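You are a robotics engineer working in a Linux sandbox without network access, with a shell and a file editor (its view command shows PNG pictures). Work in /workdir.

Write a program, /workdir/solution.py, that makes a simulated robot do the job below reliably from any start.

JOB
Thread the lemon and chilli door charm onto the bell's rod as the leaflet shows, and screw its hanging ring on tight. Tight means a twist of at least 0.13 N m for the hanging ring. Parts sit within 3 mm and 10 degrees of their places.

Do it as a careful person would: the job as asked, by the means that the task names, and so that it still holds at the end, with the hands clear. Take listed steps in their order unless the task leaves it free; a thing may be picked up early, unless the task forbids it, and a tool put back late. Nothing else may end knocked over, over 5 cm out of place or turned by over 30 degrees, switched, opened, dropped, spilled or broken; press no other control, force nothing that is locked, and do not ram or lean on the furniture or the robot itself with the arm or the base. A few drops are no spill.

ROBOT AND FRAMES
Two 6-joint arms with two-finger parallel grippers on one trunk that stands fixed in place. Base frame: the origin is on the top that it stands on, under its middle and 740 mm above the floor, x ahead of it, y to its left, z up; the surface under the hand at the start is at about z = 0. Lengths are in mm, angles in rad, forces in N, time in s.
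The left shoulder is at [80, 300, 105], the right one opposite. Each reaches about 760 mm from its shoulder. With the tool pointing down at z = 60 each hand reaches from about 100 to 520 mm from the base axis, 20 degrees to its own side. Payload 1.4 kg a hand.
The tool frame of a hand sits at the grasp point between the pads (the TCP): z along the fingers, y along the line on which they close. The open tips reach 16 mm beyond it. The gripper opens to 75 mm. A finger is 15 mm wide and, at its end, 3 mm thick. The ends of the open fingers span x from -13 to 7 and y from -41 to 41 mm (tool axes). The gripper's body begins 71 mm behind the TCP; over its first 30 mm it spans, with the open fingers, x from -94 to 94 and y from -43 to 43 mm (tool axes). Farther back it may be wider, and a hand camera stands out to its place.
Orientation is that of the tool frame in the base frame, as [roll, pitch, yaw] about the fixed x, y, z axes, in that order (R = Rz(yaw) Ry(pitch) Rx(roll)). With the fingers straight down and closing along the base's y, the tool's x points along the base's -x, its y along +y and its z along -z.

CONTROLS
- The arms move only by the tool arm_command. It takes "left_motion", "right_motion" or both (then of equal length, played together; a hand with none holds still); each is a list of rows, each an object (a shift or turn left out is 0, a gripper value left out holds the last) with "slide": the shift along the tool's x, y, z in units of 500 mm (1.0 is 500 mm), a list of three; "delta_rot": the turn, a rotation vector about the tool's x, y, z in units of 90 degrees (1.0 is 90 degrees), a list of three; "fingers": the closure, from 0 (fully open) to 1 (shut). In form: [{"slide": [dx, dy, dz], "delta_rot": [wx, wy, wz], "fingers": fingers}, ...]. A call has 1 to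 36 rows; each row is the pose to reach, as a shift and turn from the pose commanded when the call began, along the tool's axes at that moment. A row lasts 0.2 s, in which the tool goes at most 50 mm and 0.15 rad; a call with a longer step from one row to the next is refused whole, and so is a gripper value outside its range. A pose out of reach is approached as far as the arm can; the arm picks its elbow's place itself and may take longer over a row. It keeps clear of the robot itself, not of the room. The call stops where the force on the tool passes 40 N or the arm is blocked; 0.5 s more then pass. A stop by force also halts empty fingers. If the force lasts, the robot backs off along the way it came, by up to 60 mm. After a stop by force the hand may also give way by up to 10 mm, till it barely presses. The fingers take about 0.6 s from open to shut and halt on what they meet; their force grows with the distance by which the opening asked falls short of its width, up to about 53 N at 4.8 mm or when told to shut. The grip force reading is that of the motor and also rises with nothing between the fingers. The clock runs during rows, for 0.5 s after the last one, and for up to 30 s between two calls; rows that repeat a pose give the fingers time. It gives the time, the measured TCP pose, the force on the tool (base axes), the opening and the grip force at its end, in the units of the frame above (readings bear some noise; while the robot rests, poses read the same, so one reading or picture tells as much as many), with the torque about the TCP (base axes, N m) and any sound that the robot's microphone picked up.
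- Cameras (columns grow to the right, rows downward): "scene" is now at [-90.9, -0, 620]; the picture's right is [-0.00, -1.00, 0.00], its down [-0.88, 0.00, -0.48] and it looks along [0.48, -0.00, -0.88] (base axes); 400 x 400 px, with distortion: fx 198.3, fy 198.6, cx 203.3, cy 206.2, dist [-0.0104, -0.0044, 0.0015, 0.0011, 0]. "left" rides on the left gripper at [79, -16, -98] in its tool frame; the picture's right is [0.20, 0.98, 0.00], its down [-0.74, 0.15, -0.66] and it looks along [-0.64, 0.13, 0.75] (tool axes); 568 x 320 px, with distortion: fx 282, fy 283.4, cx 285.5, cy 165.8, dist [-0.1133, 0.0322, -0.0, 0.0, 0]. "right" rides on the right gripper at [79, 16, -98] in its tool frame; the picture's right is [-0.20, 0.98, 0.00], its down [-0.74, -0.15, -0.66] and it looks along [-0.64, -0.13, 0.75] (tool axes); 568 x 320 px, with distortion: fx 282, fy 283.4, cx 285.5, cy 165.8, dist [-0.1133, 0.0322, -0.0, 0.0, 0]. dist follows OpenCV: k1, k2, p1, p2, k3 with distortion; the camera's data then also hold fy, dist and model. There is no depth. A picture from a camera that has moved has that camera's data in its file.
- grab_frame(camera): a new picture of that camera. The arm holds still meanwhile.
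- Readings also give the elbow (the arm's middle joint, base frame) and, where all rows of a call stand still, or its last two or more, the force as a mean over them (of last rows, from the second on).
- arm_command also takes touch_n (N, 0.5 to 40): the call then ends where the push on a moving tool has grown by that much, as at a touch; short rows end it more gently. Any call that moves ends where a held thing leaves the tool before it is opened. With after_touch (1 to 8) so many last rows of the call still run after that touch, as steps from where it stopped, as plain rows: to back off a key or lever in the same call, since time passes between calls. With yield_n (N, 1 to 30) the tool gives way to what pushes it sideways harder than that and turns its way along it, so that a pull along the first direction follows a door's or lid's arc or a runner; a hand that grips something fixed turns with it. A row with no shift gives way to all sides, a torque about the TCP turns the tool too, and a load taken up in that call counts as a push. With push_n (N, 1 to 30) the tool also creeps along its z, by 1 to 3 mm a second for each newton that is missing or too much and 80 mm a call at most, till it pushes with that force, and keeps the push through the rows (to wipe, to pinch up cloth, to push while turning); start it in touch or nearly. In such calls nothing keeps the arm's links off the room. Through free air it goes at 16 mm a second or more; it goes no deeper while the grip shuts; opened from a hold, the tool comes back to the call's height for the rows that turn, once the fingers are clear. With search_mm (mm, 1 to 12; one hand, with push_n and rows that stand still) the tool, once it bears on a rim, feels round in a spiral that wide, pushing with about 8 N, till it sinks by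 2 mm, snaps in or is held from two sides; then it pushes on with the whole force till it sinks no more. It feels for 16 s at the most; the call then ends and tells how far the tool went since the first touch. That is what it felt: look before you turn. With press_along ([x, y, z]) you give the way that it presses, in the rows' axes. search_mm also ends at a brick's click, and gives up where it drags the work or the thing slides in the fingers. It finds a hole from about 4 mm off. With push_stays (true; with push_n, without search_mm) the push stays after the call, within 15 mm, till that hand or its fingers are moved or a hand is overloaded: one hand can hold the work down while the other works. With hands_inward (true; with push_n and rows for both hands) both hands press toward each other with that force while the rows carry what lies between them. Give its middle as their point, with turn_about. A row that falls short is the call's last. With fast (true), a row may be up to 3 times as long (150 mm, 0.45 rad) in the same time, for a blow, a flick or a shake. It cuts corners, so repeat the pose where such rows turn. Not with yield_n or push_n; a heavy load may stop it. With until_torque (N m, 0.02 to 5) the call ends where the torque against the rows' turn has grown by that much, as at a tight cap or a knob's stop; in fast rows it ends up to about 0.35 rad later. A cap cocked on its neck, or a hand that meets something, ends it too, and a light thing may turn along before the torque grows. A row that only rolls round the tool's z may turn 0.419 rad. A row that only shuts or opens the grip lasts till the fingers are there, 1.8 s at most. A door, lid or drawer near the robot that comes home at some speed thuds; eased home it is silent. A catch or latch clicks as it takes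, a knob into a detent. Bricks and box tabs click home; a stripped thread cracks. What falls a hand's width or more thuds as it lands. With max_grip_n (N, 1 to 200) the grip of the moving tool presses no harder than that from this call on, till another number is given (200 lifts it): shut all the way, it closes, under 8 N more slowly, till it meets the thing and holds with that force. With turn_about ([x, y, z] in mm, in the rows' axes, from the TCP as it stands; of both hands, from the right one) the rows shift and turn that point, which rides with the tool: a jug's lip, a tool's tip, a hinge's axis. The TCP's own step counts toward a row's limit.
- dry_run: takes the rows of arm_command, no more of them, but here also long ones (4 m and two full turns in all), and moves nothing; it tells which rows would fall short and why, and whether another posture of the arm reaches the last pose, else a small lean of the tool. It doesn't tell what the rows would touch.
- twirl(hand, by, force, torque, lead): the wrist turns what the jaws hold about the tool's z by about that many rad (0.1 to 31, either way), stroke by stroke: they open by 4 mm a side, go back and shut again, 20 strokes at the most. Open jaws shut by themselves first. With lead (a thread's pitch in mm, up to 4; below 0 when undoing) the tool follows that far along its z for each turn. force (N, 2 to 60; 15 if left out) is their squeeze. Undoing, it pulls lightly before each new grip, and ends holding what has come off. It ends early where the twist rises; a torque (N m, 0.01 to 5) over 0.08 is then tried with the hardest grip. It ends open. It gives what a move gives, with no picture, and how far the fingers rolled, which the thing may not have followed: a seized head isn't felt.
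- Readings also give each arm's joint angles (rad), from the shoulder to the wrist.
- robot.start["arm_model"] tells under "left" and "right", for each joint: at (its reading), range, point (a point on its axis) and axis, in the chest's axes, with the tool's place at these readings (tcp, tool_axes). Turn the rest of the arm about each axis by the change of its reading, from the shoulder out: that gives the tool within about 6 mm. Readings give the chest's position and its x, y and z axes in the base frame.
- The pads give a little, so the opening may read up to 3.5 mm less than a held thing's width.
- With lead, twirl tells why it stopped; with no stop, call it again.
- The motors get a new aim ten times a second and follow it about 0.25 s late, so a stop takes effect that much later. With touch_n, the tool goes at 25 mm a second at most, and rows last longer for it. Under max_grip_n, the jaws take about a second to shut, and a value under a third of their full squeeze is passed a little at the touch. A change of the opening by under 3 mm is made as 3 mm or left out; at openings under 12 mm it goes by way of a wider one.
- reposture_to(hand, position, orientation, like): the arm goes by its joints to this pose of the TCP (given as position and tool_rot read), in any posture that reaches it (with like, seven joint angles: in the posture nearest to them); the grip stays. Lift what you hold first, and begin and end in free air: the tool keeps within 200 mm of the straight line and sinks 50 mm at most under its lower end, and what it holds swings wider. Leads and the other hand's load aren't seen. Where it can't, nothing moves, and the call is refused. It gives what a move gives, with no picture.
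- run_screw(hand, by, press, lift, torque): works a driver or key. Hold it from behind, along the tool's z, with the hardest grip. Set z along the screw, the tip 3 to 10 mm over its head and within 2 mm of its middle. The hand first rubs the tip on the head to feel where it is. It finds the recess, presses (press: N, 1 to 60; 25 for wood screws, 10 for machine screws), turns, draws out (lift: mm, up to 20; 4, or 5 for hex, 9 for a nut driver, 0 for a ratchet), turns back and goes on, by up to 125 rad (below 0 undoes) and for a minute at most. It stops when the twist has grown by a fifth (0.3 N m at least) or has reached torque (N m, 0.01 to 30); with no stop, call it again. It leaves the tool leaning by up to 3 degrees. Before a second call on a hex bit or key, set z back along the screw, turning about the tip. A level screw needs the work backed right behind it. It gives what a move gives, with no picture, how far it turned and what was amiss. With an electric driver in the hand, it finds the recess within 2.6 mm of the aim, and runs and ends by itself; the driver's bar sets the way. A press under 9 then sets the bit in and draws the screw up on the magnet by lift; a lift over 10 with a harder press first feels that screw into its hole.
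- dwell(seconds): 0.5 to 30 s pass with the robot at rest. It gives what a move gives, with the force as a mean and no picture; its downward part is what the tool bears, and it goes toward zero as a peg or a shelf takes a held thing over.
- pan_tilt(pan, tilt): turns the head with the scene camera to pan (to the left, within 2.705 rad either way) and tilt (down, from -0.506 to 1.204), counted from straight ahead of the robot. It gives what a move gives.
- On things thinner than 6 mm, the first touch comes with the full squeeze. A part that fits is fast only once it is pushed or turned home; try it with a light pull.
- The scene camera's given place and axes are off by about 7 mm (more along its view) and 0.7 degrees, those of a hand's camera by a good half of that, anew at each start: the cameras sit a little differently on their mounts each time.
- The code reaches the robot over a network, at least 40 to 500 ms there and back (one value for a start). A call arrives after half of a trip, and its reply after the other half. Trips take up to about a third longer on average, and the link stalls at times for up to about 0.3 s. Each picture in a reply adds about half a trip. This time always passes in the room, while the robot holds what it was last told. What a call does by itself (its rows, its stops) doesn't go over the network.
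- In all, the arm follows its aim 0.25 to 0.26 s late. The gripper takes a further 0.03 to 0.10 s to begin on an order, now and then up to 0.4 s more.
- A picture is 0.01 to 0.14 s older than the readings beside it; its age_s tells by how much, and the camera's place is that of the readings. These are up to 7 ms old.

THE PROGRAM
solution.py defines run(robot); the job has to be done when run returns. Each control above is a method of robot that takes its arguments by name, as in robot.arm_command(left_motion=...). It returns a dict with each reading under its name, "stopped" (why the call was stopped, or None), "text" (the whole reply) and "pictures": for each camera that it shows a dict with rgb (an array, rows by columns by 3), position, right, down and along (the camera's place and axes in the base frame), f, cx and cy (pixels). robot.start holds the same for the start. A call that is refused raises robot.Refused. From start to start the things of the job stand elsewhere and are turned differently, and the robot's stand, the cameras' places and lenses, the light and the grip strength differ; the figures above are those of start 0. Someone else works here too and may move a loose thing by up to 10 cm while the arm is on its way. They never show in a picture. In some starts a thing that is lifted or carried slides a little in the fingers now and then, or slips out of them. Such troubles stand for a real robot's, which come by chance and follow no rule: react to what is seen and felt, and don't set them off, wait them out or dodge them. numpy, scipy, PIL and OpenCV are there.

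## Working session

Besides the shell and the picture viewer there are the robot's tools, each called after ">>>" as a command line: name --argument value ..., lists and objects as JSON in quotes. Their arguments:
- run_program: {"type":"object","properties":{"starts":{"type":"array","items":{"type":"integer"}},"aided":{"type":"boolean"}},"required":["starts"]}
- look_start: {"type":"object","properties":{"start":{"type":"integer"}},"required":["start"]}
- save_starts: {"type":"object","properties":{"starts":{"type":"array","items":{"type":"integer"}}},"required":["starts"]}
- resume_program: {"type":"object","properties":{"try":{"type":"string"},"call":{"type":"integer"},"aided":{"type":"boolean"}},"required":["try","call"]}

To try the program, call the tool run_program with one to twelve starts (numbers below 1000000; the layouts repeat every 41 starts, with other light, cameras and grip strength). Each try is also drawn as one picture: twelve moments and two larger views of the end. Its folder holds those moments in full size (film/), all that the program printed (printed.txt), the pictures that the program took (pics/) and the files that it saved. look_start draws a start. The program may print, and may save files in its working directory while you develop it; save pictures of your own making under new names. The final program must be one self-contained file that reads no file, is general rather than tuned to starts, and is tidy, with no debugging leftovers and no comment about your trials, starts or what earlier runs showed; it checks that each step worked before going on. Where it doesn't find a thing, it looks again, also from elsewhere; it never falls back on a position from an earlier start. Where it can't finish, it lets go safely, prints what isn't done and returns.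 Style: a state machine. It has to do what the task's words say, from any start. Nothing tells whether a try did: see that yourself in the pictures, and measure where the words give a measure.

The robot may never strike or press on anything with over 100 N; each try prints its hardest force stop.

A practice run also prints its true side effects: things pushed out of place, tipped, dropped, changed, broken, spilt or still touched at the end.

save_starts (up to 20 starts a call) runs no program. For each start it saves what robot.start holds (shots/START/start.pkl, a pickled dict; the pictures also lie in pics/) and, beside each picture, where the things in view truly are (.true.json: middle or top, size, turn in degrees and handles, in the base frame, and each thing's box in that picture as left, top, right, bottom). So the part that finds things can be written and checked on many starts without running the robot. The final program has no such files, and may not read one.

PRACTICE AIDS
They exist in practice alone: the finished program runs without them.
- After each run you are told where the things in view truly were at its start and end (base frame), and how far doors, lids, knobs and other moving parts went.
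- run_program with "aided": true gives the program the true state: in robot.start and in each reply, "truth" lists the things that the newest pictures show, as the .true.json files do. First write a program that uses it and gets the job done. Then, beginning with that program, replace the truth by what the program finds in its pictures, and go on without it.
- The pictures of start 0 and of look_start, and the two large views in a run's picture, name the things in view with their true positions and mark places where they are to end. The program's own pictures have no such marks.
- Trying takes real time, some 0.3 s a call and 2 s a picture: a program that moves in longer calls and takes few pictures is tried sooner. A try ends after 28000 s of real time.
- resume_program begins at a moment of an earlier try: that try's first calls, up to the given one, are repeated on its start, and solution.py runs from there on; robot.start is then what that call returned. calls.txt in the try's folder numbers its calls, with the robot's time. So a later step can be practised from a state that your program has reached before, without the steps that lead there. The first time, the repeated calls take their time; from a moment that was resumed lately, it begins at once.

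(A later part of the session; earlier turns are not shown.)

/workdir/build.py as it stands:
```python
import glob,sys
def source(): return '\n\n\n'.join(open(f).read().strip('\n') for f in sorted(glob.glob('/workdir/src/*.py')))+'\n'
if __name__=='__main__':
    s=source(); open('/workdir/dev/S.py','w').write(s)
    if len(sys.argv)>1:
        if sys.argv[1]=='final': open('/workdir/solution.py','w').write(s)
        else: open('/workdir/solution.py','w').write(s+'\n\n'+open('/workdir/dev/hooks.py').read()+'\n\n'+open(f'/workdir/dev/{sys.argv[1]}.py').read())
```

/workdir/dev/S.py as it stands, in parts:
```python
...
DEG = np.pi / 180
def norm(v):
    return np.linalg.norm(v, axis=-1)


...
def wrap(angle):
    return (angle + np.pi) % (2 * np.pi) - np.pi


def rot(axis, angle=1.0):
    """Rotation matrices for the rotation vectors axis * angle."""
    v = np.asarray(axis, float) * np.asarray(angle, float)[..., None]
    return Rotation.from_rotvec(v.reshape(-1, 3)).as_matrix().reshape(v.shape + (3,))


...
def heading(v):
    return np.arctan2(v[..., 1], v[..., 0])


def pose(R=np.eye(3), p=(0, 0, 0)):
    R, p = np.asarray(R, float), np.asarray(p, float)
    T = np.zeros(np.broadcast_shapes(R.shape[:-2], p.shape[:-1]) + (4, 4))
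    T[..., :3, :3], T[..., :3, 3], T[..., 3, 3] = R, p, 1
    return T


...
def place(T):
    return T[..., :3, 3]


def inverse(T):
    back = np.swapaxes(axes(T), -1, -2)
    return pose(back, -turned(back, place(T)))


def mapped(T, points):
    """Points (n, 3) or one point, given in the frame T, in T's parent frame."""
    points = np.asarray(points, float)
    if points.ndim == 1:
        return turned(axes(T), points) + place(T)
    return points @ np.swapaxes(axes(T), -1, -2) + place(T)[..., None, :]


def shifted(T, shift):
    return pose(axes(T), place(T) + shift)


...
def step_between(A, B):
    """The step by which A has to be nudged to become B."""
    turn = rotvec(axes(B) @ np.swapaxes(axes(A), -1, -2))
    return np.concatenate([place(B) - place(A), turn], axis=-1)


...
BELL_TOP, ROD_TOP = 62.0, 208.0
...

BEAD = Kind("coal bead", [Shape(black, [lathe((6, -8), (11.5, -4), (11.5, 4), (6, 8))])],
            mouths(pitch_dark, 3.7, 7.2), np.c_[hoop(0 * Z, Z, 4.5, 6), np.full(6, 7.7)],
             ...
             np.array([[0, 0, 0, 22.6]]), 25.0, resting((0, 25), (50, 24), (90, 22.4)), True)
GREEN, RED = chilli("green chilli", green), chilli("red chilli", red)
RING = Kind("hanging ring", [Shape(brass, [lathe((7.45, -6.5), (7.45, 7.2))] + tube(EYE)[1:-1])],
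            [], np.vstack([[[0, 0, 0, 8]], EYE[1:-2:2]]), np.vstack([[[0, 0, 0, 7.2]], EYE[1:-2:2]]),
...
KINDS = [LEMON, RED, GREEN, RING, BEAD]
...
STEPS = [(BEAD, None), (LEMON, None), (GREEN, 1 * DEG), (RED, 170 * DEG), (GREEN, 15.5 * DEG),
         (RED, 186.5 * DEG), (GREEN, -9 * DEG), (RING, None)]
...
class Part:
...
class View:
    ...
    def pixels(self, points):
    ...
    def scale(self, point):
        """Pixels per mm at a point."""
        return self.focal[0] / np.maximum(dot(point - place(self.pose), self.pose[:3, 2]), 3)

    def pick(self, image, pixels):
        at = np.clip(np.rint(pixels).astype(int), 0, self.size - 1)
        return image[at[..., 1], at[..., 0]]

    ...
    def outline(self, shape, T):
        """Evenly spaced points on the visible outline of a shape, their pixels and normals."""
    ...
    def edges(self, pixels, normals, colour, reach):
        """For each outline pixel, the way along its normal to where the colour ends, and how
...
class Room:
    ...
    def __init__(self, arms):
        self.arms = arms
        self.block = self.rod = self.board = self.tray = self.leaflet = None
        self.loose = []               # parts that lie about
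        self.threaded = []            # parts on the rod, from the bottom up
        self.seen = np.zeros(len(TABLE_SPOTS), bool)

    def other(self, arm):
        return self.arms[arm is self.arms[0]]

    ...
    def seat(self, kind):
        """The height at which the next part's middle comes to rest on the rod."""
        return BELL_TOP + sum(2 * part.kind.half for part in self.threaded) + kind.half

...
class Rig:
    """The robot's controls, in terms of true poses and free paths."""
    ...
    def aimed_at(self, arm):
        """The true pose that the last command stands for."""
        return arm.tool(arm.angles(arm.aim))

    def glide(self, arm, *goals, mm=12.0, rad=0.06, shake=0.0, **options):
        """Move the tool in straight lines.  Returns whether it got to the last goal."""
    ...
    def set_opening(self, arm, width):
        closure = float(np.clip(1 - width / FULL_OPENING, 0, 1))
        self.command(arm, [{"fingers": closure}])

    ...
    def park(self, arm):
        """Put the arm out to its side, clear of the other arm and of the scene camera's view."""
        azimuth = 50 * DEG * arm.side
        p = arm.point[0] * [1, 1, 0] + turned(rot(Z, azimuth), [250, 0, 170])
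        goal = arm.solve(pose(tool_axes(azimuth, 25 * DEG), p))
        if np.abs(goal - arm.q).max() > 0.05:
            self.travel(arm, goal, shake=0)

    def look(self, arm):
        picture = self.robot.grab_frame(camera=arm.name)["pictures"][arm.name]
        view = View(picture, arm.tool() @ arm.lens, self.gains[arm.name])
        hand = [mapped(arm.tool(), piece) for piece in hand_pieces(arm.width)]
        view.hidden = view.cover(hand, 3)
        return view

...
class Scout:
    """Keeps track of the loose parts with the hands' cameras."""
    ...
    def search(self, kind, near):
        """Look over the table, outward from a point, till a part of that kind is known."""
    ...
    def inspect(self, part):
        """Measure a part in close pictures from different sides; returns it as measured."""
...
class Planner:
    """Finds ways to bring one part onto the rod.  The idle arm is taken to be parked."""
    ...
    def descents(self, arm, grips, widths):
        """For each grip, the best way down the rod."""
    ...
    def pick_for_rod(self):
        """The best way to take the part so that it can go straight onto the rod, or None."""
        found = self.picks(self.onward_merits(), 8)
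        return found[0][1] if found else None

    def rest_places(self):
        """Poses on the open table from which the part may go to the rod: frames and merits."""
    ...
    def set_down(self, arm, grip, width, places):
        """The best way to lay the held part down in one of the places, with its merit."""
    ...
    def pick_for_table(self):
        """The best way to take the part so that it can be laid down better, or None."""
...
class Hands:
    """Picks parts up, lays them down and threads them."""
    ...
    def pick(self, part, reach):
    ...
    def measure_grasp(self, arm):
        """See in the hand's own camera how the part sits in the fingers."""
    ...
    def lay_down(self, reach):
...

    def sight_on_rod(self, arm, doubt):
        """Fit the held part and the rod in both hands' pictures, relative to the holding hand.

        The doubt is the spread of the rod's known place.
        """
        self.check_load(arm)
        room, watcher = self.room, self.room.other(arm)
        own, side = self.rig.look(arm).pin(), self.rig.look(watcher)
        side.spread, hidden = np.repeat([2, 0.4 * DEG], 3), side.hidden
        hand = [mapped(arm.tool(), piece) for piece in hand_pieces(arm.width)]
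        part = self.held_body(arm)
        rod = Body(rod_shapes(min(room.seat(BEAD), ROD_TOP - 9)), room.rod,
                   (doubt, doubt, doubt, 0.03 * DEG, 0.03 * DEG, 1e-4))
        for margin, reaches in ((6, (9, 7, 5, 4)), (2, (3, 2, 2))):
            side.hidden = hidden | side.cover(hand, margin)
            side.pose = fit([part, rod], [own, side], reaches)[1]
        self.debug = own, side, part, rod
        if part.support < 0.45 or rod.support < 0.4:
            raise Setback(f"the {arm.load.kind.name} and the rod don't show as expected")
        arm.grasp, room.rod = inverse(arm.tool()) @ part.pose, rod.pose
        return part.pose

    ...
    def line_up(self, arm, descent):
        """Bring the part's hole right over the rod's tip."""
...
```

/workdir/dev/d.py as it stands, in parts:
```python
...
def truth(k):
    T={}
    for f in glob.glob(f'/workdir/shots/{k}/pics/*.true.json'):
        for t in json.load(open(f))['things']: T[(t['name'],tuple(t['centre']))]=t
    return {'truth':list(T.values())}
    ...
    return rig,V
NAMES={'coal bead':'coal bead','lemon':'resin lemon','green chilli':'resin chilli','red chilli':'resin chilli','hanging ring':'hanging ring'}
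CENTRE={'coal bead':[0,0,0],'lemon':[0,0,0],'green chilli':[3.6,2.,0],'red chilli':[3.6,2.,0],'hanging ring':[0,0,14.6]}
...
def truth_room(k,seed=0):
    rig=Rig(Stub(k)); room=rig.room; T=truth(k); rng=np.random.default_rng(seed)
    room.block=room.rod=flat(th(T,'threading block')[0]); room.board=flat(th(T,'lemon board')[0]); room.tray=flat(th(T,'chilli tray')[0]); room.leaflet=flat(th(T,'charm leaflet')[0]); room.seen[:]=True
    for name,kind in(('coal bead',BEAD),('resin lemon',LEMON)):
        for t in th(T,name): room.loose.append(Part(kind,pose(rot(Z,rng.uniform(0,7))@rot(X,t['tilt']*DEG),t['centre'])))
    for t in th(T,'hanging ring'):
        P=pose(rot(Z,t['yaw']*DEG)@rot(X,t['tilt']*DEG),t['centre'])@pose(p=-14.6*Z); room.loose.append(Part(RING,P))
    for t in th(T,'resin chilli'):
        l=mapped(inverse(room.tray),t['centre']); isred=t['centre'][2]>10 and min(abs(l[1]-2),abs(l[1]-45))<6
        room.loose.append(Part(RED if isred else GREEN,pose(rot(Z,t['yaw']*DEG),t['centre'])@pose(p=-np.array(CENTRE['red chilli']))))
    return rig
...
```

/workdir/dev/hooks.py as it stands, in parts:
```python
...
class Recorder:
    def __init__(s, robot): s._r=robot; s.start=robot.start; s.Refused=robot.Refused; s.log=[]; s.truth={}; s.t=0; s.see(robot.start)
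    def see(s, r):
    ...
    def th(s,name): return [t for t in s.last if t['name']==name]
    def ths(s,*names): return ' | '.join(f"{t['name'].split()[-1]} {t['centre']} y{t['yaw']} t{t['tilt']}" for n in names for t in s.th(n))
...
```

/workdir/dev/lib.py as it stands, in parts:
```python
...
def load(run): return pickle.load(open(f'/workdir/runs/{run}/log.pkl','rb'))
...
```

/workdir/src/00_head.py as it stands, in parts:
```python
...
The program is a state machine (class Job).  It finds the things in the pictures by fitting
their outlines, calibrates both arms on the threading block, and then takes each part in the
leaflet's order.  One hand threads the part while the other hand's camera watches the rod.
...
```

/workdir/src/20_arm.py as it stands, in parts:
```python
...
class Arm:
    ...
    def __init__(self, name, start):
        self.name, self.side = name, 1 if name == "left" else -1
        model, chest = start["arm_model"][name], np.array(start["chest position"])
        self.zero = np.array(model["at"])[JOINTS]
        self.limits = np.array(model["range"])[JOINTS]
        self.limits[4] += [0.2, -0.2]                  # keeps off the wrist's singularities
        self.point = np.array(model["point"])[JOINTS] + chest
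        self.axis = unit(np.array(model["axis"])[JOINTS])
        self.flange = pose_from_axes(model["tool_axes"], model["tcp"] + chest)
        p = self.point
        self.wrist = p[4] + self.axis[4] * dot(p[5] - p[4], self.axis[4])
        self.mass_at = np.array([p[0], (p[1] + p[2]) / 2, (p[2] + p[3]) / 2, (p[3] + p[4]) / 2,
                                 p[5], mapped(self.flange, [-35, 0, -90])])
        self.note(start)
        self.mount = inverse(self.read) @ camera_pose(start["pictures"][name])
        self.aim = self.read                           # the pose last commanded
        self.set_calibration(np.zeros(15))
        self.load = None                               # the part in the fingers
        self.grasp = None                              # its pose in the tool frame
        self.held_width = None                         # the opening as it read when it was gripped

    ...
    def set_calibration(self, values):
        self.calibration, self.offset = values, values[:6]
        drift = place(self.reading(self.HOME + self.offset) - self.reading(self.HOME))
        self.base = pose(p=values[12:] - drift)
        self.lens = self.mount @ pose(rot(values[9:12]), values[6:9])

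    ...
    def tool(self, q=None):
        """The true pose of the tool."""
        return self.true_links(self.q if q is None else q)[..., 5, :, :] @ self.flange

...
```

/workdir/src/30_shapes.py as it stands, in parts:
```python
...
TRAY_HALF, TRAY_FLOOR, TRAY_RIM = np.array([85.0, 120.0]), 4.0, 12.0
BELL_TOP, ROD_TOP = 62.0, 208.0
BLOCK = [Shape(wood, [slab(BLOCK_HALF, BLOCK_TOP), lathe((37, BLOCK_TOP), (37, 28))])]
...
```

```bash
cd /workdir && cat >> dev/hooks.py <<'EOF'
NAMES={'coal bead':'coal bead','lemon':'resin lemon','green chilli':'resin chilli','red chilli':'resin chilli','hanging ring':'hanging ring'}
CENTRE={'coal bead':[0,0,0],'lemon':[0,0,0],'green chilli':[3.6,2.,0],'red chilli':[3.6,2.,0],'hanging ring':[0,0,14.6]}
def versus(robot,kind,T):
    c=mapped(T,CENTRE[kind.name]); ts=robot.th(NAMES[kind.name]) if hasattr(robot,'last') else []
    if not ts: return f'{kind.name[:5]} {c.round(0)} ?'
    t=min(ts,key=lambda t:norm(c-t['centre'])); s=f"{kind.name[:5]} {c.round(0)} err {(c-t['centre']).round(1)} tilt {np.arccos(T[2,2])/DEG:.0f}/{t['tilt']}"
    return s+('' if kind.round else f" yaw {wrap(heading(T[:3,0])-t['yaw']*DEG)/DEG:.0f}")
def azt(T): return f"az{wrap(heading(T[:3,1])-np.pi/2)/DEG:.0f} t{np.arctan2(-T[2,0],-T[2,2])/DEG:.0f} r{np.arcsin(T[2,1])/DEG:.0f}"
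def snapshot(rig,tag):
    P=lambda p:(p.kind.name,p.pose,p.score); room=rig.room
    d=dict(start=rig.first,gains=rig.gains,room={k:getattr(room,k) for k in('block','rod','board','tray','leaflet','seen')},loose=[P(p) for p in room.loose],threaded=[P(p) for p in room.threaded],
           arms=[dict(cal=a.calibration,load=a.load and P(a.load),**{k:getattr(a,k) for k in('aim','read','q','width','grasp','held_width')}) for a in rig.arms])
    pickle.dump(d,open(f'state_{tag}.pkl','wb')); print('STATE',tag,'call',len(rig.robot.log)+getattr(rig.robot,'base',0))
def restore(robot,f,base=0):
    d=pickle.load(open(f,'rb')); robot.start=d['start']; robot.base=base; rig=Rig(robot); rig.first=d['start']; K={k.name:k for k in KINDS}; P=lambda p:Part(K[p[0]],p[1],p[2])
    vars(rig.room).update(d['room']); rig.room.loose=[P(p) for p in d['loose']]; rig.room.threaded=[P(p) for p in d['threaded']]
    for a,s in zip(rig.arms,d['arms']): a.set_calibration(s.pop('cal')); l=s.pop('load'); a.load=l and P(l); vars(a).update(s)
    return rig
def quick(robot,k):
    rig=Rig(robot); rig.first=robot.start; room=rig.room; import json,glob
    T={t['name']:t for f in glob.glob(f'/workdir/shots/{k}/pics/*.true.json') for t in json.load(open(f))['things']}
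    F=lambda n:pose(rot(Z,T[n]['yaw']*DEG),[*T[n]['centre'][:2],0])
    room.block=room.rod=F('threading block'); room.board=F('lemon board'); room.tray=F('chilli tray'); room.leaflet=F('charm leaflet')
    for a,c in zip(rig.arms,pickle.load(open(f'/workdir/dev/cal_start{k}.pkl','rb'))): a.set_calibration(c)
    return rig
def draw(view,items,at=None,r=None,px=400,gam=.8):
    im=(255*np.clip(view.image*.6,0,1)**gam).astype(np.uint8); im[view.hidden>0]=im[view.hidden>0]*[1,.8,1]
    c=view.pixels(np.array(at,float)); rr=r*view.scale(np.array(at,float)); k=px/(2*rr); o=c-rr
    im=cv2.warpAffine(im,np.array([[k,0,(.5-o[0])*k-.5],[0,k,(.5-o[1])*k-.5]]),(px,px),flags=cv2.INTER_CUBIC)
    for shapes,T in items:
        for sh in shapes:
            p,u,n=view.outline(sh,T)
            if not len(p): continue
            m,c=view.edges(u,n,sh.colour,2)
            for a,cc,mm in zip((u-o+.5)*k-.5,c,m): cv2.circle(im,tuple(int(v) for v in np.rint(a*4)),3,(0,255,255) if cc>.25 and abs(mm)<1.2 else (255,0,255),-1,cv2.LINE_AA,2)
    return np.ascontiguousarray(im[::-1,::-1,::-1])
SHEET=[]
def sheet(ims,label='',cols=6):
    for im in ims: cv2.putText(im,f'{len(SHEET)} {label}',(3,13),0,.45,(0,0,255),1); SHEET.append(im)
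    o=SHEET+[SHEET[0]*0]*(-len(SHEET)%cols)
    for j in range(0,len(o),24): cv2.imwrite(f'sheet{j//24}.png',np.vstack([np.hstack(o[i:i+cols]) for i in range(j,min(j+24,len(o)),cols)]))
def watch(cls,name,after):
    f=getattr(cls,name)
    def g(s,*a,**k):
        try: r=f(s,*a,**k)
        except Setback as e:
            try: after(s,None,*a,**k)
            except Exception: pass
            raise
        after(s,r,*a,**k); return r
    setattr(cls,name,g)
def _sight(s,r,arm,*a):
    own,side,part,rod=s.debug; tip=mapped(rod.pose,ROD_TOP*Z); k=arm.load.kind
    print('   sight',f'{part.support:.2f} {rod.support:.2f}',part.matched.round(),rod.matched.round(),'miss',(mapped(part.pose,-k.half*Z)-tip).round(1),'lean',(part.pose[:2,2]/DEG).round(1),'tip',tip.round(1))
    sheet([draw(v,[(b.shapes,b.pose) for b in(part,rod)],(tip+place(part.pose))/2,55 if k in(GREEN,RED) else 45,280) for v in(own,side)],k.name[:5])
watch(Hands,'sight_on_rod',_sight)
def state(arm,rig): return f'{arm.name} lag {(place(arm.read)-place(arm.aim)).round(1)} z {arm.tool()[2,3]:.1f} F {arm.force} T {arm.torque} w {arm.width} {rig.stop or ""}'
EOF
cat > dev/e2.py <<'EOF'
def fetch(robot,rig,scout,hands,kind,yaw):
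    room=rig.room
    for _ in range(3):
        part=scout.search(kind,place(room.tray if kind in(GREEN,RED) else room.board))[0]
        part=scout.inspect(part); print(versus(robot,kind,part.pose),round(part.score,2))
        P=Planner(room,part,yaw); r=P.pick_for_rod(); direct=r is not None
        r=r or P.pick_for_table(); arm=r.arm; print('  pick',arm.name,azt(r.way[-1]),r.opening,direct)
        hands.pick(part,r); g=arm.grasp; s=hands.measure_grasp(arm); d=step_between(g,arm.grasp)
        print('  held',arm.width,round(s,2),d[:3].round(1),(d[3:]/DEG).round(1),versus(robot,kind,arm.tool()@arm.grasp))
        if direct: return arm,P.descents(arm,[inverse(arm.grasp)],[r.width])[0]
        hands.lay_down(P.set_down(arm,inverse(arm.grasp),r.width,P.rest_places())[1])
def thread(robot,rig,scout,hands,arm,d):
    kind=arm.load.kind; room=rig.room
    hands.line_up(arm,d); top=rig.aimed_at(arm); print('  top',state(arm,rig),'depth',d.depth)
    for z in (7,15):
        rig.glide(arm,shifted(top,-z*Z),mm=3); print('  down',state(arm,rig))
    hands.sight_on_rod(arm,.8); print('  ',versus(robot,kind,arm.tool()@arm.grasp))
    for z in np.linspace(15,d.depth-1.5,3)[1:]:
        rig.glide(arm,shifted(top,-z*Z),mm=6); print('  down',state(arm,rig))
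    part=arm.load; part.pose=arm.tool()@arm.grasp; part.pose[2,3]=room.seat(kind); room.threaded.append(part); arm.load=None
    rig.set_opening(arm,arm.width+14); print('  open',[l for l in robot.reply['text'].split('\n') if 'sound' in l or 'heard' in l])
    rig.glide(arm,top); v=rig.look(room.other(arm)); print('  ',versus(robot,kind,part.pose),robot.ths('bell rod'))
@recorded
def run(robot):
    rig=quick(robot,10); scout=Scout(rig); hands=Hands(rig,scout)
    for arm in rig.arms: rig.park(arm)
    for i,(kind,yaw) in enumerate(STEPS[:3]):
        arm,d=fetch(robot,rig,scout,hands,kind,yaw); thread(robot,rig,scout,hands,arm,d); rig.park(rig.room.other(arm)); snapshot(rig,i)
EOF
python build.py e2
```

```text
(no output)
```

>>> run_program --starts '[10]' --aided true

```text
start 10: the program ran to its end; ended at 0 s after 0 calls; force stops 0; side effects: none; picture: runs/012_start10/film.png
truly, at the start (base frame, mm): coal bead middle [229.0, 249.0, 18.0], turned 174.0 degrees; resin lemon middle [228.0, 185.0, 35.0], turned -57.0 degrees; resin chilli middle [192.0, -208.0, 11.0], turned -84.0 degrees; resin chilli middle [321.0, -209.0, 11.0], turned -95.0 degrees; resin chilli middle [231.0, -211.0, 11.0], turned 86.0 degrees; resin chilli middle [278.0, -209.0, 11.0], turned -86.0 degrees; resin chilli middle [360.0, -211.0, 11.0], turned 94.0 degrees; hanging ring middle [190.0, 96.0, 11.0], turned 129.0 degrees; chilli tray middle [276.0, -210.0, 6.0], turned -90.0 degrees; lemon board middle [246.0, 190.0, 12.0], turned -90.0 degrees; charm leaflet middle [547.0, 90.0, 133.0], turned -93.0 degrees; bell rod middle [236.0, -10.0, 114.0], turned -90.0 degrees; threading block middle [236.0, -10.0, 14.0], turned -90.0 degrees
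truly, at the end (base frame, mm): coal bead middle [229.0, 249.0, 18.0], turned 174.0 degrees; resin lemon middle [228.0, 185.0, 35.0], turned -57.0 degrees; resin chilli middle [192.0, -208.0, 11.0], turned -84.0 degrees; resin chilli middle [321.0, -209.0, 11.0], turned -95.0 degrees; resin chilli middle [231.0, -211.0, 11.0], turned 86.0 degrees; resin chilli middle [278.0, -209.0, 11.0], turned -86.0 degrees; resin chilli middle [360.0, -211.0, 11.0], turned 94.0 degrees; hanging ring middle [190.0, 96.0, 11.0], turned 129.0 degrees; chilli tray middle [276.0, -210.0, 6.0], turned -90.0 degrees; lemon board middle [246.0, 190.0, 12.0], turned -90.0 degrees; charm leaflet middle [547.0, 90.0, 133.0], turned -93.0 degrees; bell rod middle [236.0, -10.0, 114.0], turned -90.0 degrees; threading block middle [236.0, -10.0, 14.0], turned -90.0 degrees
Traceback (most recent call last):
  File "solution.py", line 1872, in run
    try: f(r)
         ~^^^
  File "solution.py", line 1959, in run
    rig=quick(robot,10); scout=Scout(rig); hands=Hands(rig,scout)
  File "solution.py", line 1899, in quick
    for a,c in zip(rig.arms,pickle.load(open(f'/workdir/dev/cal_start{k}.pkl','rb'))): a.set_calibration(c)
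                                        ~~~~^^^^^^^^^^^^^^^^^^^^^^^^^^^^^^^^^^^^^^^
FileNotFoundError: [Errno 2] No such file or directory: '/workdir/dev/cal_start10.pkl'

calls 0 t 0.0 real 0 cpu 1
```

```bash
cd /workdir/dev && ls cal_*; mv cal_10.pkl cal_start10.pkl; mv cal_4.pkl cal_start4.pkl
```

```text
cal_10.pkl
cal_4.pkl
```

>>> run_program --starts '[10]' --aided true

```text
start 10: the program ran to its end; ended at 78 s after 38 calls; force stops 0; side effects: none; picture: runs/013_start10/film.png
truly, at the start (base frame, mm): coal bead middle [229.0, 249.0, 18.0], turned 174.0 degrees; resin lemon middle [228.0, 185.0, 35.0], turned -57.0 degrees; resin chilli middle [192.0, -208.0, 11.0], turned -84.0 degrees; resin chilli middle [321.0, -209.0, 11.0], turned -95.0 degrees; resin chilli middle [231.0, -211.0, 11.0], turned 86.0 degrees; resin chilli middle [278.0, -209.0, 11.0], turned -86.0 degrees; resin chilli middle [360.0, -211.0, 11.0], turned 94.0 degrees; hanging ring middle [190.0, 96.0, 11.0], turned 129.0 degrees; chilli tray middle [276.0, -210.0, 6.0], turned -90.0 degrees; lemon board middle [246.0, 190.0, 12.0], turned -90.0 degrees; charm leaflet middle [547.0, 90.0, 133.0], turned -93.0 degrees; bell rod middle [236.0, -10.0, 114.0], turned -90.0 degrees; threading block middle [236.0, -10.0, 14.0], turned -90.0 degrees
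truly, at the end (base frame, mm): coal bead middle [236.0, -10.0, 68.0], turned -169.0 degrees; resin lemon middle [228.0, 185.0, 35.0], turned -57.0 degrees; resin chilli middle [192.0, -208.0, 11.0], turned -84.0 degrees; resin chilli middle [321.0, -209.0, 11.0], turned -95.0 degrees; resin chilli middle [231.0, -211.0, 11.0], turned 86.0 degrees; resin chilli middle [278.0, -209.0, 11.0], turned -86.0 degrees; resin chilli middle [360.0, -211.0, 11.0], turned 94.0 degrees; hanging ring middle [190.0, 96.0, 11.0], turned 129.0 degrees; bell rod middle [236.0, -10.0, 114.0], turned -90.0 degrees; threading block middle [236.0, -10.0, 14.0], turned -90.0 degrees; lemon board middle [246.0, 190.0, 12.0], turned -90.0 degrees; chilli tray middle [276.0, -210.0, 6.0], turned -90.0 degrees; charm leaflet middle [547.0, 90.0, 133.0], turned -93.0 degrees
solution.py:1881: RuntimeWarning: invalid value encountered in arccos
  t=min(ts,key=lambda t:norm(c-t['centre'])); s=f"{kind.name[:5]} {c.round(0)} err {(c-t['centre']).round(1)} tilt {np.arccos(T[2,2])/DEG:.0f}/{t['tilt']}"
coal  [226. 251.  19.] err [-2.7  2.2  0.8] tilt nan/0 0.97
  pick left az-78 t50 r0 39.0 True
  held 20.5 0.93 [ 0.4 -0.   1.1] [ 0.2  1.7 -0.2] coal  [222. 286.  77.] err [-1.7  2.9 -0.4] tilt 17/15
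   sight 0.91 0.98 [27. 14.] [83. 89.] miss [ 0.9 -1.9 10.4] lean [ 0.5 -0.5] tip [236.   -8.9 208.3]
   sight 0.95 0.99 [27. 15.] [92. 89.] miss [-0.6 -0.6  7.3] lean [0.1 0.6] tip [236.6  -8.4 208.3]
   sight 0.95 0.99 [27. 15.] [87. 90.] miss [0.6 0.  9. ] lean [-0.5  0.3] tip [236.4  -8.6 208.3]
  top left lag [ 0.4  0.3 -0.3] z 233.7 F [-0.5  0.3 -0.3] T [-0.03 -0.03  0.04] w 20.5  depth 118.46153846153847
  down left lag [ 1.3 -0.1  0.2] z 227.3 F [-0.4 -1.3  3.3] T [0.09 0.05 0.08] w 20.5 
  down left lag [ 0.7 -0.2  0.2] z 219.3 F [-0.3 -0.2  0.7] T [0.03 0.01 0.04] w 20.5 
   sight 0.95 0.99 [27. 16.] [95. 77.] miss [ 0.7 -0.3 -5.5] lean [-0.8  0.2] tip [236.6  -8.6 208.3]
   coal  [237.  -9. 211.] err [0.2 1.2 0.7] tilt 1/1
  down left lag [-0.7 -0.5  0.6] z 168.7 F [ 1.5 -3.   4. ] T [ 0.12  0.05 -0.02] w 20.5 
  down left lag [-0.5  0.   1.4] z 118.5 F [-1.7 -2.6  3.4] T [0.12 0.07 0.1 ] w 20.5 
  open []
   coal  [236.  -9.  70.] err [-0.   1.3  2. ] tilt 1/0 rod [236.0, -10.0, 114.0] y-90.0 t0
Traceback (most recent call last):
  File "solution.py", line 1872, in run
    try: f(r)
         ~^^^
  File "solution.py", line 1962, in run
    arm,d=fetch(robot,rig,scout,hands,kind,yaw); thread(robot,rig,scout,hands,arm,d); rig.park(rig.room.other(arm)); snapshot(rig,i)
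                                                                                                                     ~~~~~~~~^^^^^^^
  File "solution.py", line 1888, in snapshot
    pickle.dump(d,open(f'state_{tag}.pkl','wb')); print('STATE',tag,'call',len(rig.robot.log)+getattr(rig.robot,'base',0))
                                                                           ~~~~~~~~~~~~~~~~~~^~~~~~~~~~~~~~~~~~~~~~~~~~~~
TypeError: unsupported operand type(s) for +: 'int' and 'function'

calls 38 t 78.1 real 96 cpu 5
```

```bash
cd /workdir && sed -i 's/BELL_TOP, ROD_TOP = 62.0, 208.0/BELL_TOP, ROD_TOP = 60.0, 208.0/' src/30_shapes.py && sed -i 's/s.truth={}; s.t=0;/s.truth={}; s.t=0; s.base=0; s.last=[];/; s/np.arccos(T\[2,2\])/angle_between(T[:3,2],Z)/' dev/hooks.py && sed -i 's/STEPS\[:3\]/STEPS[:7]/' dev/e2.py && python build.py e2
```

```text
(no output)
```

>>> run_program --starts '[10]' --aided true

```text
start 10: the program ran to its end; ended at 214 s after 101 calls; force stops 0; side effects: charm chilli1 is still touched; picture: runs/014_start10/film.png
truly, at the start (base frame, mm): coal bead middle [229.0, 249.0, 18.0], turned 174.0 degrees; resin lemon middle [228.0, 185.0, 35.0], turned -57.0 degrees; resin chilli middle [192.0, -208.0, 11.0], turned -84.0 degrees; resin chilli middle [321.0, -209.0, 11.0], turned -95.0 degrees; resin chilli middle [231.0, -211.0, 11.0], turned 86.0 degrees; resin chilli middle [278.0, -209.0, 11.0], turned -86.0 degrees; resin chilli middle [360.0, -211.0, 11.0], turned 94.0 degrees; hanging ring middle [190.0, 96.0, 11.0], turned 129.0 degrees; chilli tray middle [276.0, -210.0, 6.0], turned -90.0 degrees; lemon board middle [246.0, 190.0, 12.0], turned -90.0 degrees; charm leaflet middle [547.0, 90.0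, 133.0], turned -93.0 degrees; bell rod middle [236.0, -10.0, 114.0], turned -90.0 degrees; threading block middle [236.0, -10.0, 14.0], turned -90.0 degrees
truly, at the end (base frame, mm): resin lemon middle [237.0, -11.0, 101.0], turned -1.0 degrees; resin chilli middle [214.0, -15.0, 220.0], turned -90.0 degrees; resin chilli middle [321.0, -209.0, 11.0], turned -95.0 degrees; resin chilli middle [232.0, -211.0, 11.0], turned 86.0 degrees; resin chilli middle [278.0, -209.0, 11.0], turned -86.0 degrees; resin chilli middle [360.0, -211.0, 11.0], turned 94.0 degrees; hanging ring middle [190.0, 96.0, 11.0], turned 129.0 degrees; bell rod middle [237.0, -10.0, 114.0], turned -89.0 degrees; threading block middle [236.0, -10.0, 14.0], turned -90.0 degrees; lemon board middle [246.0, 190.0, 12.0], turned -90.0 degrees; chilli tray middle [276.0, -210.0, 6.0], turned -90.0 degrees; charm leaflet middle [547.0, 90.0, 133.0], turned -93.0 degrees
49. 45.] [64. 72.] miss [-1.   4.9 11.7] lean [  2.8 -10.1] tip [237.8 -10.1 206.8]
   sight 0.66 0.95 [50. 40.] [69. 74.] miss [-0.  -1.1  5.6] lean [-2.7  3.5] tip [238.4 -10.1 207.1]
   sight 0.68 0.94 [51. 44.] [68. 73.] miss [-0.6 -0.8  9.2] lean [-1.3  1.5] tip [238.7 -10.  207. ]
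   sight 0.67 0.93 [53. 38.] [66. 73.] miss [1.  0.5 8.4] lean [-0.  -0.4] tip [238.7 -10.1 206.9]
   sight 0.68 0.95 [53. 42.] [70. 73.] miss [ 0.9 -0.6  7.2] lean [-0.2 -0.1] tip [238.3 -10.3 206.9]
   sight 0.70 0.93 [53. 44.] [68. 73.] miss [-0.3  0.8  8.8] lean [-0.2 -0.1] tip [238.4 -10.2 206.8]
  top left lag [-0.   1.1 -1. ] z 246.1 F [-0.6  1.1 -2.5] T [ 0.04 -0.01  0.02] w 43.9  depth 105.0
  down left lag [-0.4  0.9 -2.6] z 237.6 F [ 0.9 -2.4  1.9] T [0.04 0.03 0.03] w 43.9 
  down left lag [-0.2  0.5 -0.9] z 231.3 F [ 1.2 -1.6  1.8] T [ 0.03  0.09 -0.02] w 43.9 
   sight 0.62 0.96 [51. 36.] [70. 64.] miss [ 0.6  0.9 -6.3] lean [-0.3 -0.7] tip [237.5 -10.8 206.8]
   lemon [238. -10. 226.] err [ 2.  -0.2 -0.5] tilt 1/4
  down left lag [ 3.2 -0.5  6.4] z 194.1 F [0.3 0.7 2.7] T [ 0.08 -0.11  0.02] w 43.9 
  down left lag [ 0.6 -0.1  0.7] z 144.3 F [ 1.  -0.6  1.6] T [ 0.07 -0.04 -0.01] w 43.9 
  open []
   lemon [239. -11. 101.] err [1.8 0.2 0. ] tilt 1/0 rod [237.0, -10.0, 114.0] y-89.0 t0
STATE 1 call 81
green [ 190. -210.   12.] err [-2.1 -2.1  0.8] tilt 0/0 yaw 2 0.89
  pick left az-82 t25 r-0 32.6 True
  held 16.1 0.58 [-0.9  0.3 -1.4] [-0.2  0.6  0.8] green [ 186. -187.   67.] err [-2.  -1.4  3.3] tilt 1/2 yaw 1
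Traceback (most recent call last):
  File "solution.py", line 1872, in run
    try: f(r)
         ~^^^
  File "solution.py", line 1962, in run
    arm,d=fetch(robot,rig,scout,hands,kind,yaw); thread(robot,rig,scout,hands,arm,d); rig.park(rig.room.other(arm)); snapshot(rig,i)
                                                 ~~~~~~^^^^^^^^^^^^^^^^^^^^^^^^^^^^^
  File "solution.py", line 1948, in thread
    hands.line_up(arm,d); top=rig.aimed_at(arm); print('  top',state(arm,rig),'depth',d.depth)
    ~~~~~~~~~~~~~^^^^^^^
  File "solution.py", line 1840, in line_up
    self.post_watcher(arm, shifted(tool, np.linspace(0, -descent.depth, 3)[:, None] * Z))
    ~~~~~~~~~~~~~~~~~^^^^^^^^^^^^^^^^^^^^^^^^^^^^^^^^^^^^^^^^^^^^^^^^^^^^^^^^^^^^^^^^^^^^
  File "solution.py", line 1804, in post_watcher
    raise Setback("there is no place from which to watch the rod")
<run_path>.Setback: there is no place from which to watch the rod

calls 101 t 214.1 real 268 cpu 13
```

```bash
cd /workdir && head -24 runs/014_start10/printed.txt | cut -c1-170
```

```text
coal  [226. 251.  19.] err [-2.7  2.2  1. ] tilt 0/0 0.99
  pick left az-75 t35 r0 39.0 True
  held 20.7 0.9 [ 0.4 -0.  -0.2] [-0.2  2.1  0. ] coal  [218. 285.  80.] err [-2.1  3.8  0.5] tilt 2/1
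   sight 0.91 0.96 [29. 12.] [77. 83.] miss [ 0.8 -2.2 10.6] lean [-1.  1.] tip [235.8  -8.6 208.9]
   sight 0.92 0.97 [29. 13.] [81. 81.] miss [-0.3 -0.9  8.6] lean [-0.5  0.8] tip [236.3  -7.9 208.6]
   sight 0.94 0.96 [29. 13.] [82. 82.] miss [0.3 0.3 8. ] lean [ 0.4 -0.8] tip [236.5  -7.9 208.8]
  top left lag [0.6 0.2 0.4] z 233.9 F [-0.4  1.  -1.8] T [-0.04  0.01  0.05] w 20.7  depth 100.28571428571428
  down left lag [ 0.9 -0.   0.7] z 227.2 F [-0.2 -1.   0.7] T [0.03 0.01 0.03] w 20.7 
  down left lag [ 0.2 -0.1  0.3] z 218.8 F [ 1.5 -3.4  3.2] T [ 0.06  0.01 -0.03] w 20.7 
   sight 0.85 0.98 [29.  9.] [89. 72.] miss [ 0.4  0.1 -7.2] lean [ 0.1 -0.5] tip [236.1  -8.2 208.8]
   coal  [237.  -8. 210.] err [0.5 1.9 1.6] tilt 1/1
  down left lag [-0.6 -0.6 -0.2] z 176.4 F [-0.9  1.8 -0.5] T [ 0.09  0.02 -0.05] w 20.7 
  down left lag [-0.6 -0.  -0.3] z 134.4 F [ 1.1 -1.2  0.6] T [0.04 0.02 0.01] w 20.7 
  open []
   coal  [236.  -8.  68.] err [-0.3  2.   0. ] tilt 0/0 rod [236.0, -10.0, 114.0] y-90.0 t0
STATE 0 call 39
lemon [227. 187.  36.] err [-1.   2.2  0.6] tilt 0/0 0.98
  pick left az-120 t30 r-0 61.0 True
  held 43.9 0.66 [-0.6  0.1  0.9] [-0.1 -2.2  0.1] lemon [240. 209.  96.] err [-0.1  2.6 -0.2] tilt 2/0
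   sight 0.68 0.92 [49. 45.] [64. 72.] miss [-1.   4.9 11.7] lean [  2.8 -10.1] tip [237.8 -10.1 206.8]
   sight 0.66 0.95 [50. 40.] [69. 74.] miss [-0.  -1.1  5.6] lean [-2.7  3.5] tip [238.4 -10.1 207.1]
   sight 0.68 0.94 [51. 44.] [68. 73.] miss [-0.6 -0.8  9.2] lean [-1.3  1.5] tip [238.7 -10.  207. ]
   sight 0.67 0.93 [53. 38.] [66. 73.] miss [1.  0.5 8.4] lean [-0.  -0.4] tip [238.7 -10.1 206.9]
   sight 0.68 0.95 [53. 42.] [70. 73.] miss [ 0.9 -0.6  7.2] lean [-0.2 -0.1] tip [238.3 -10.3 206.9]
```

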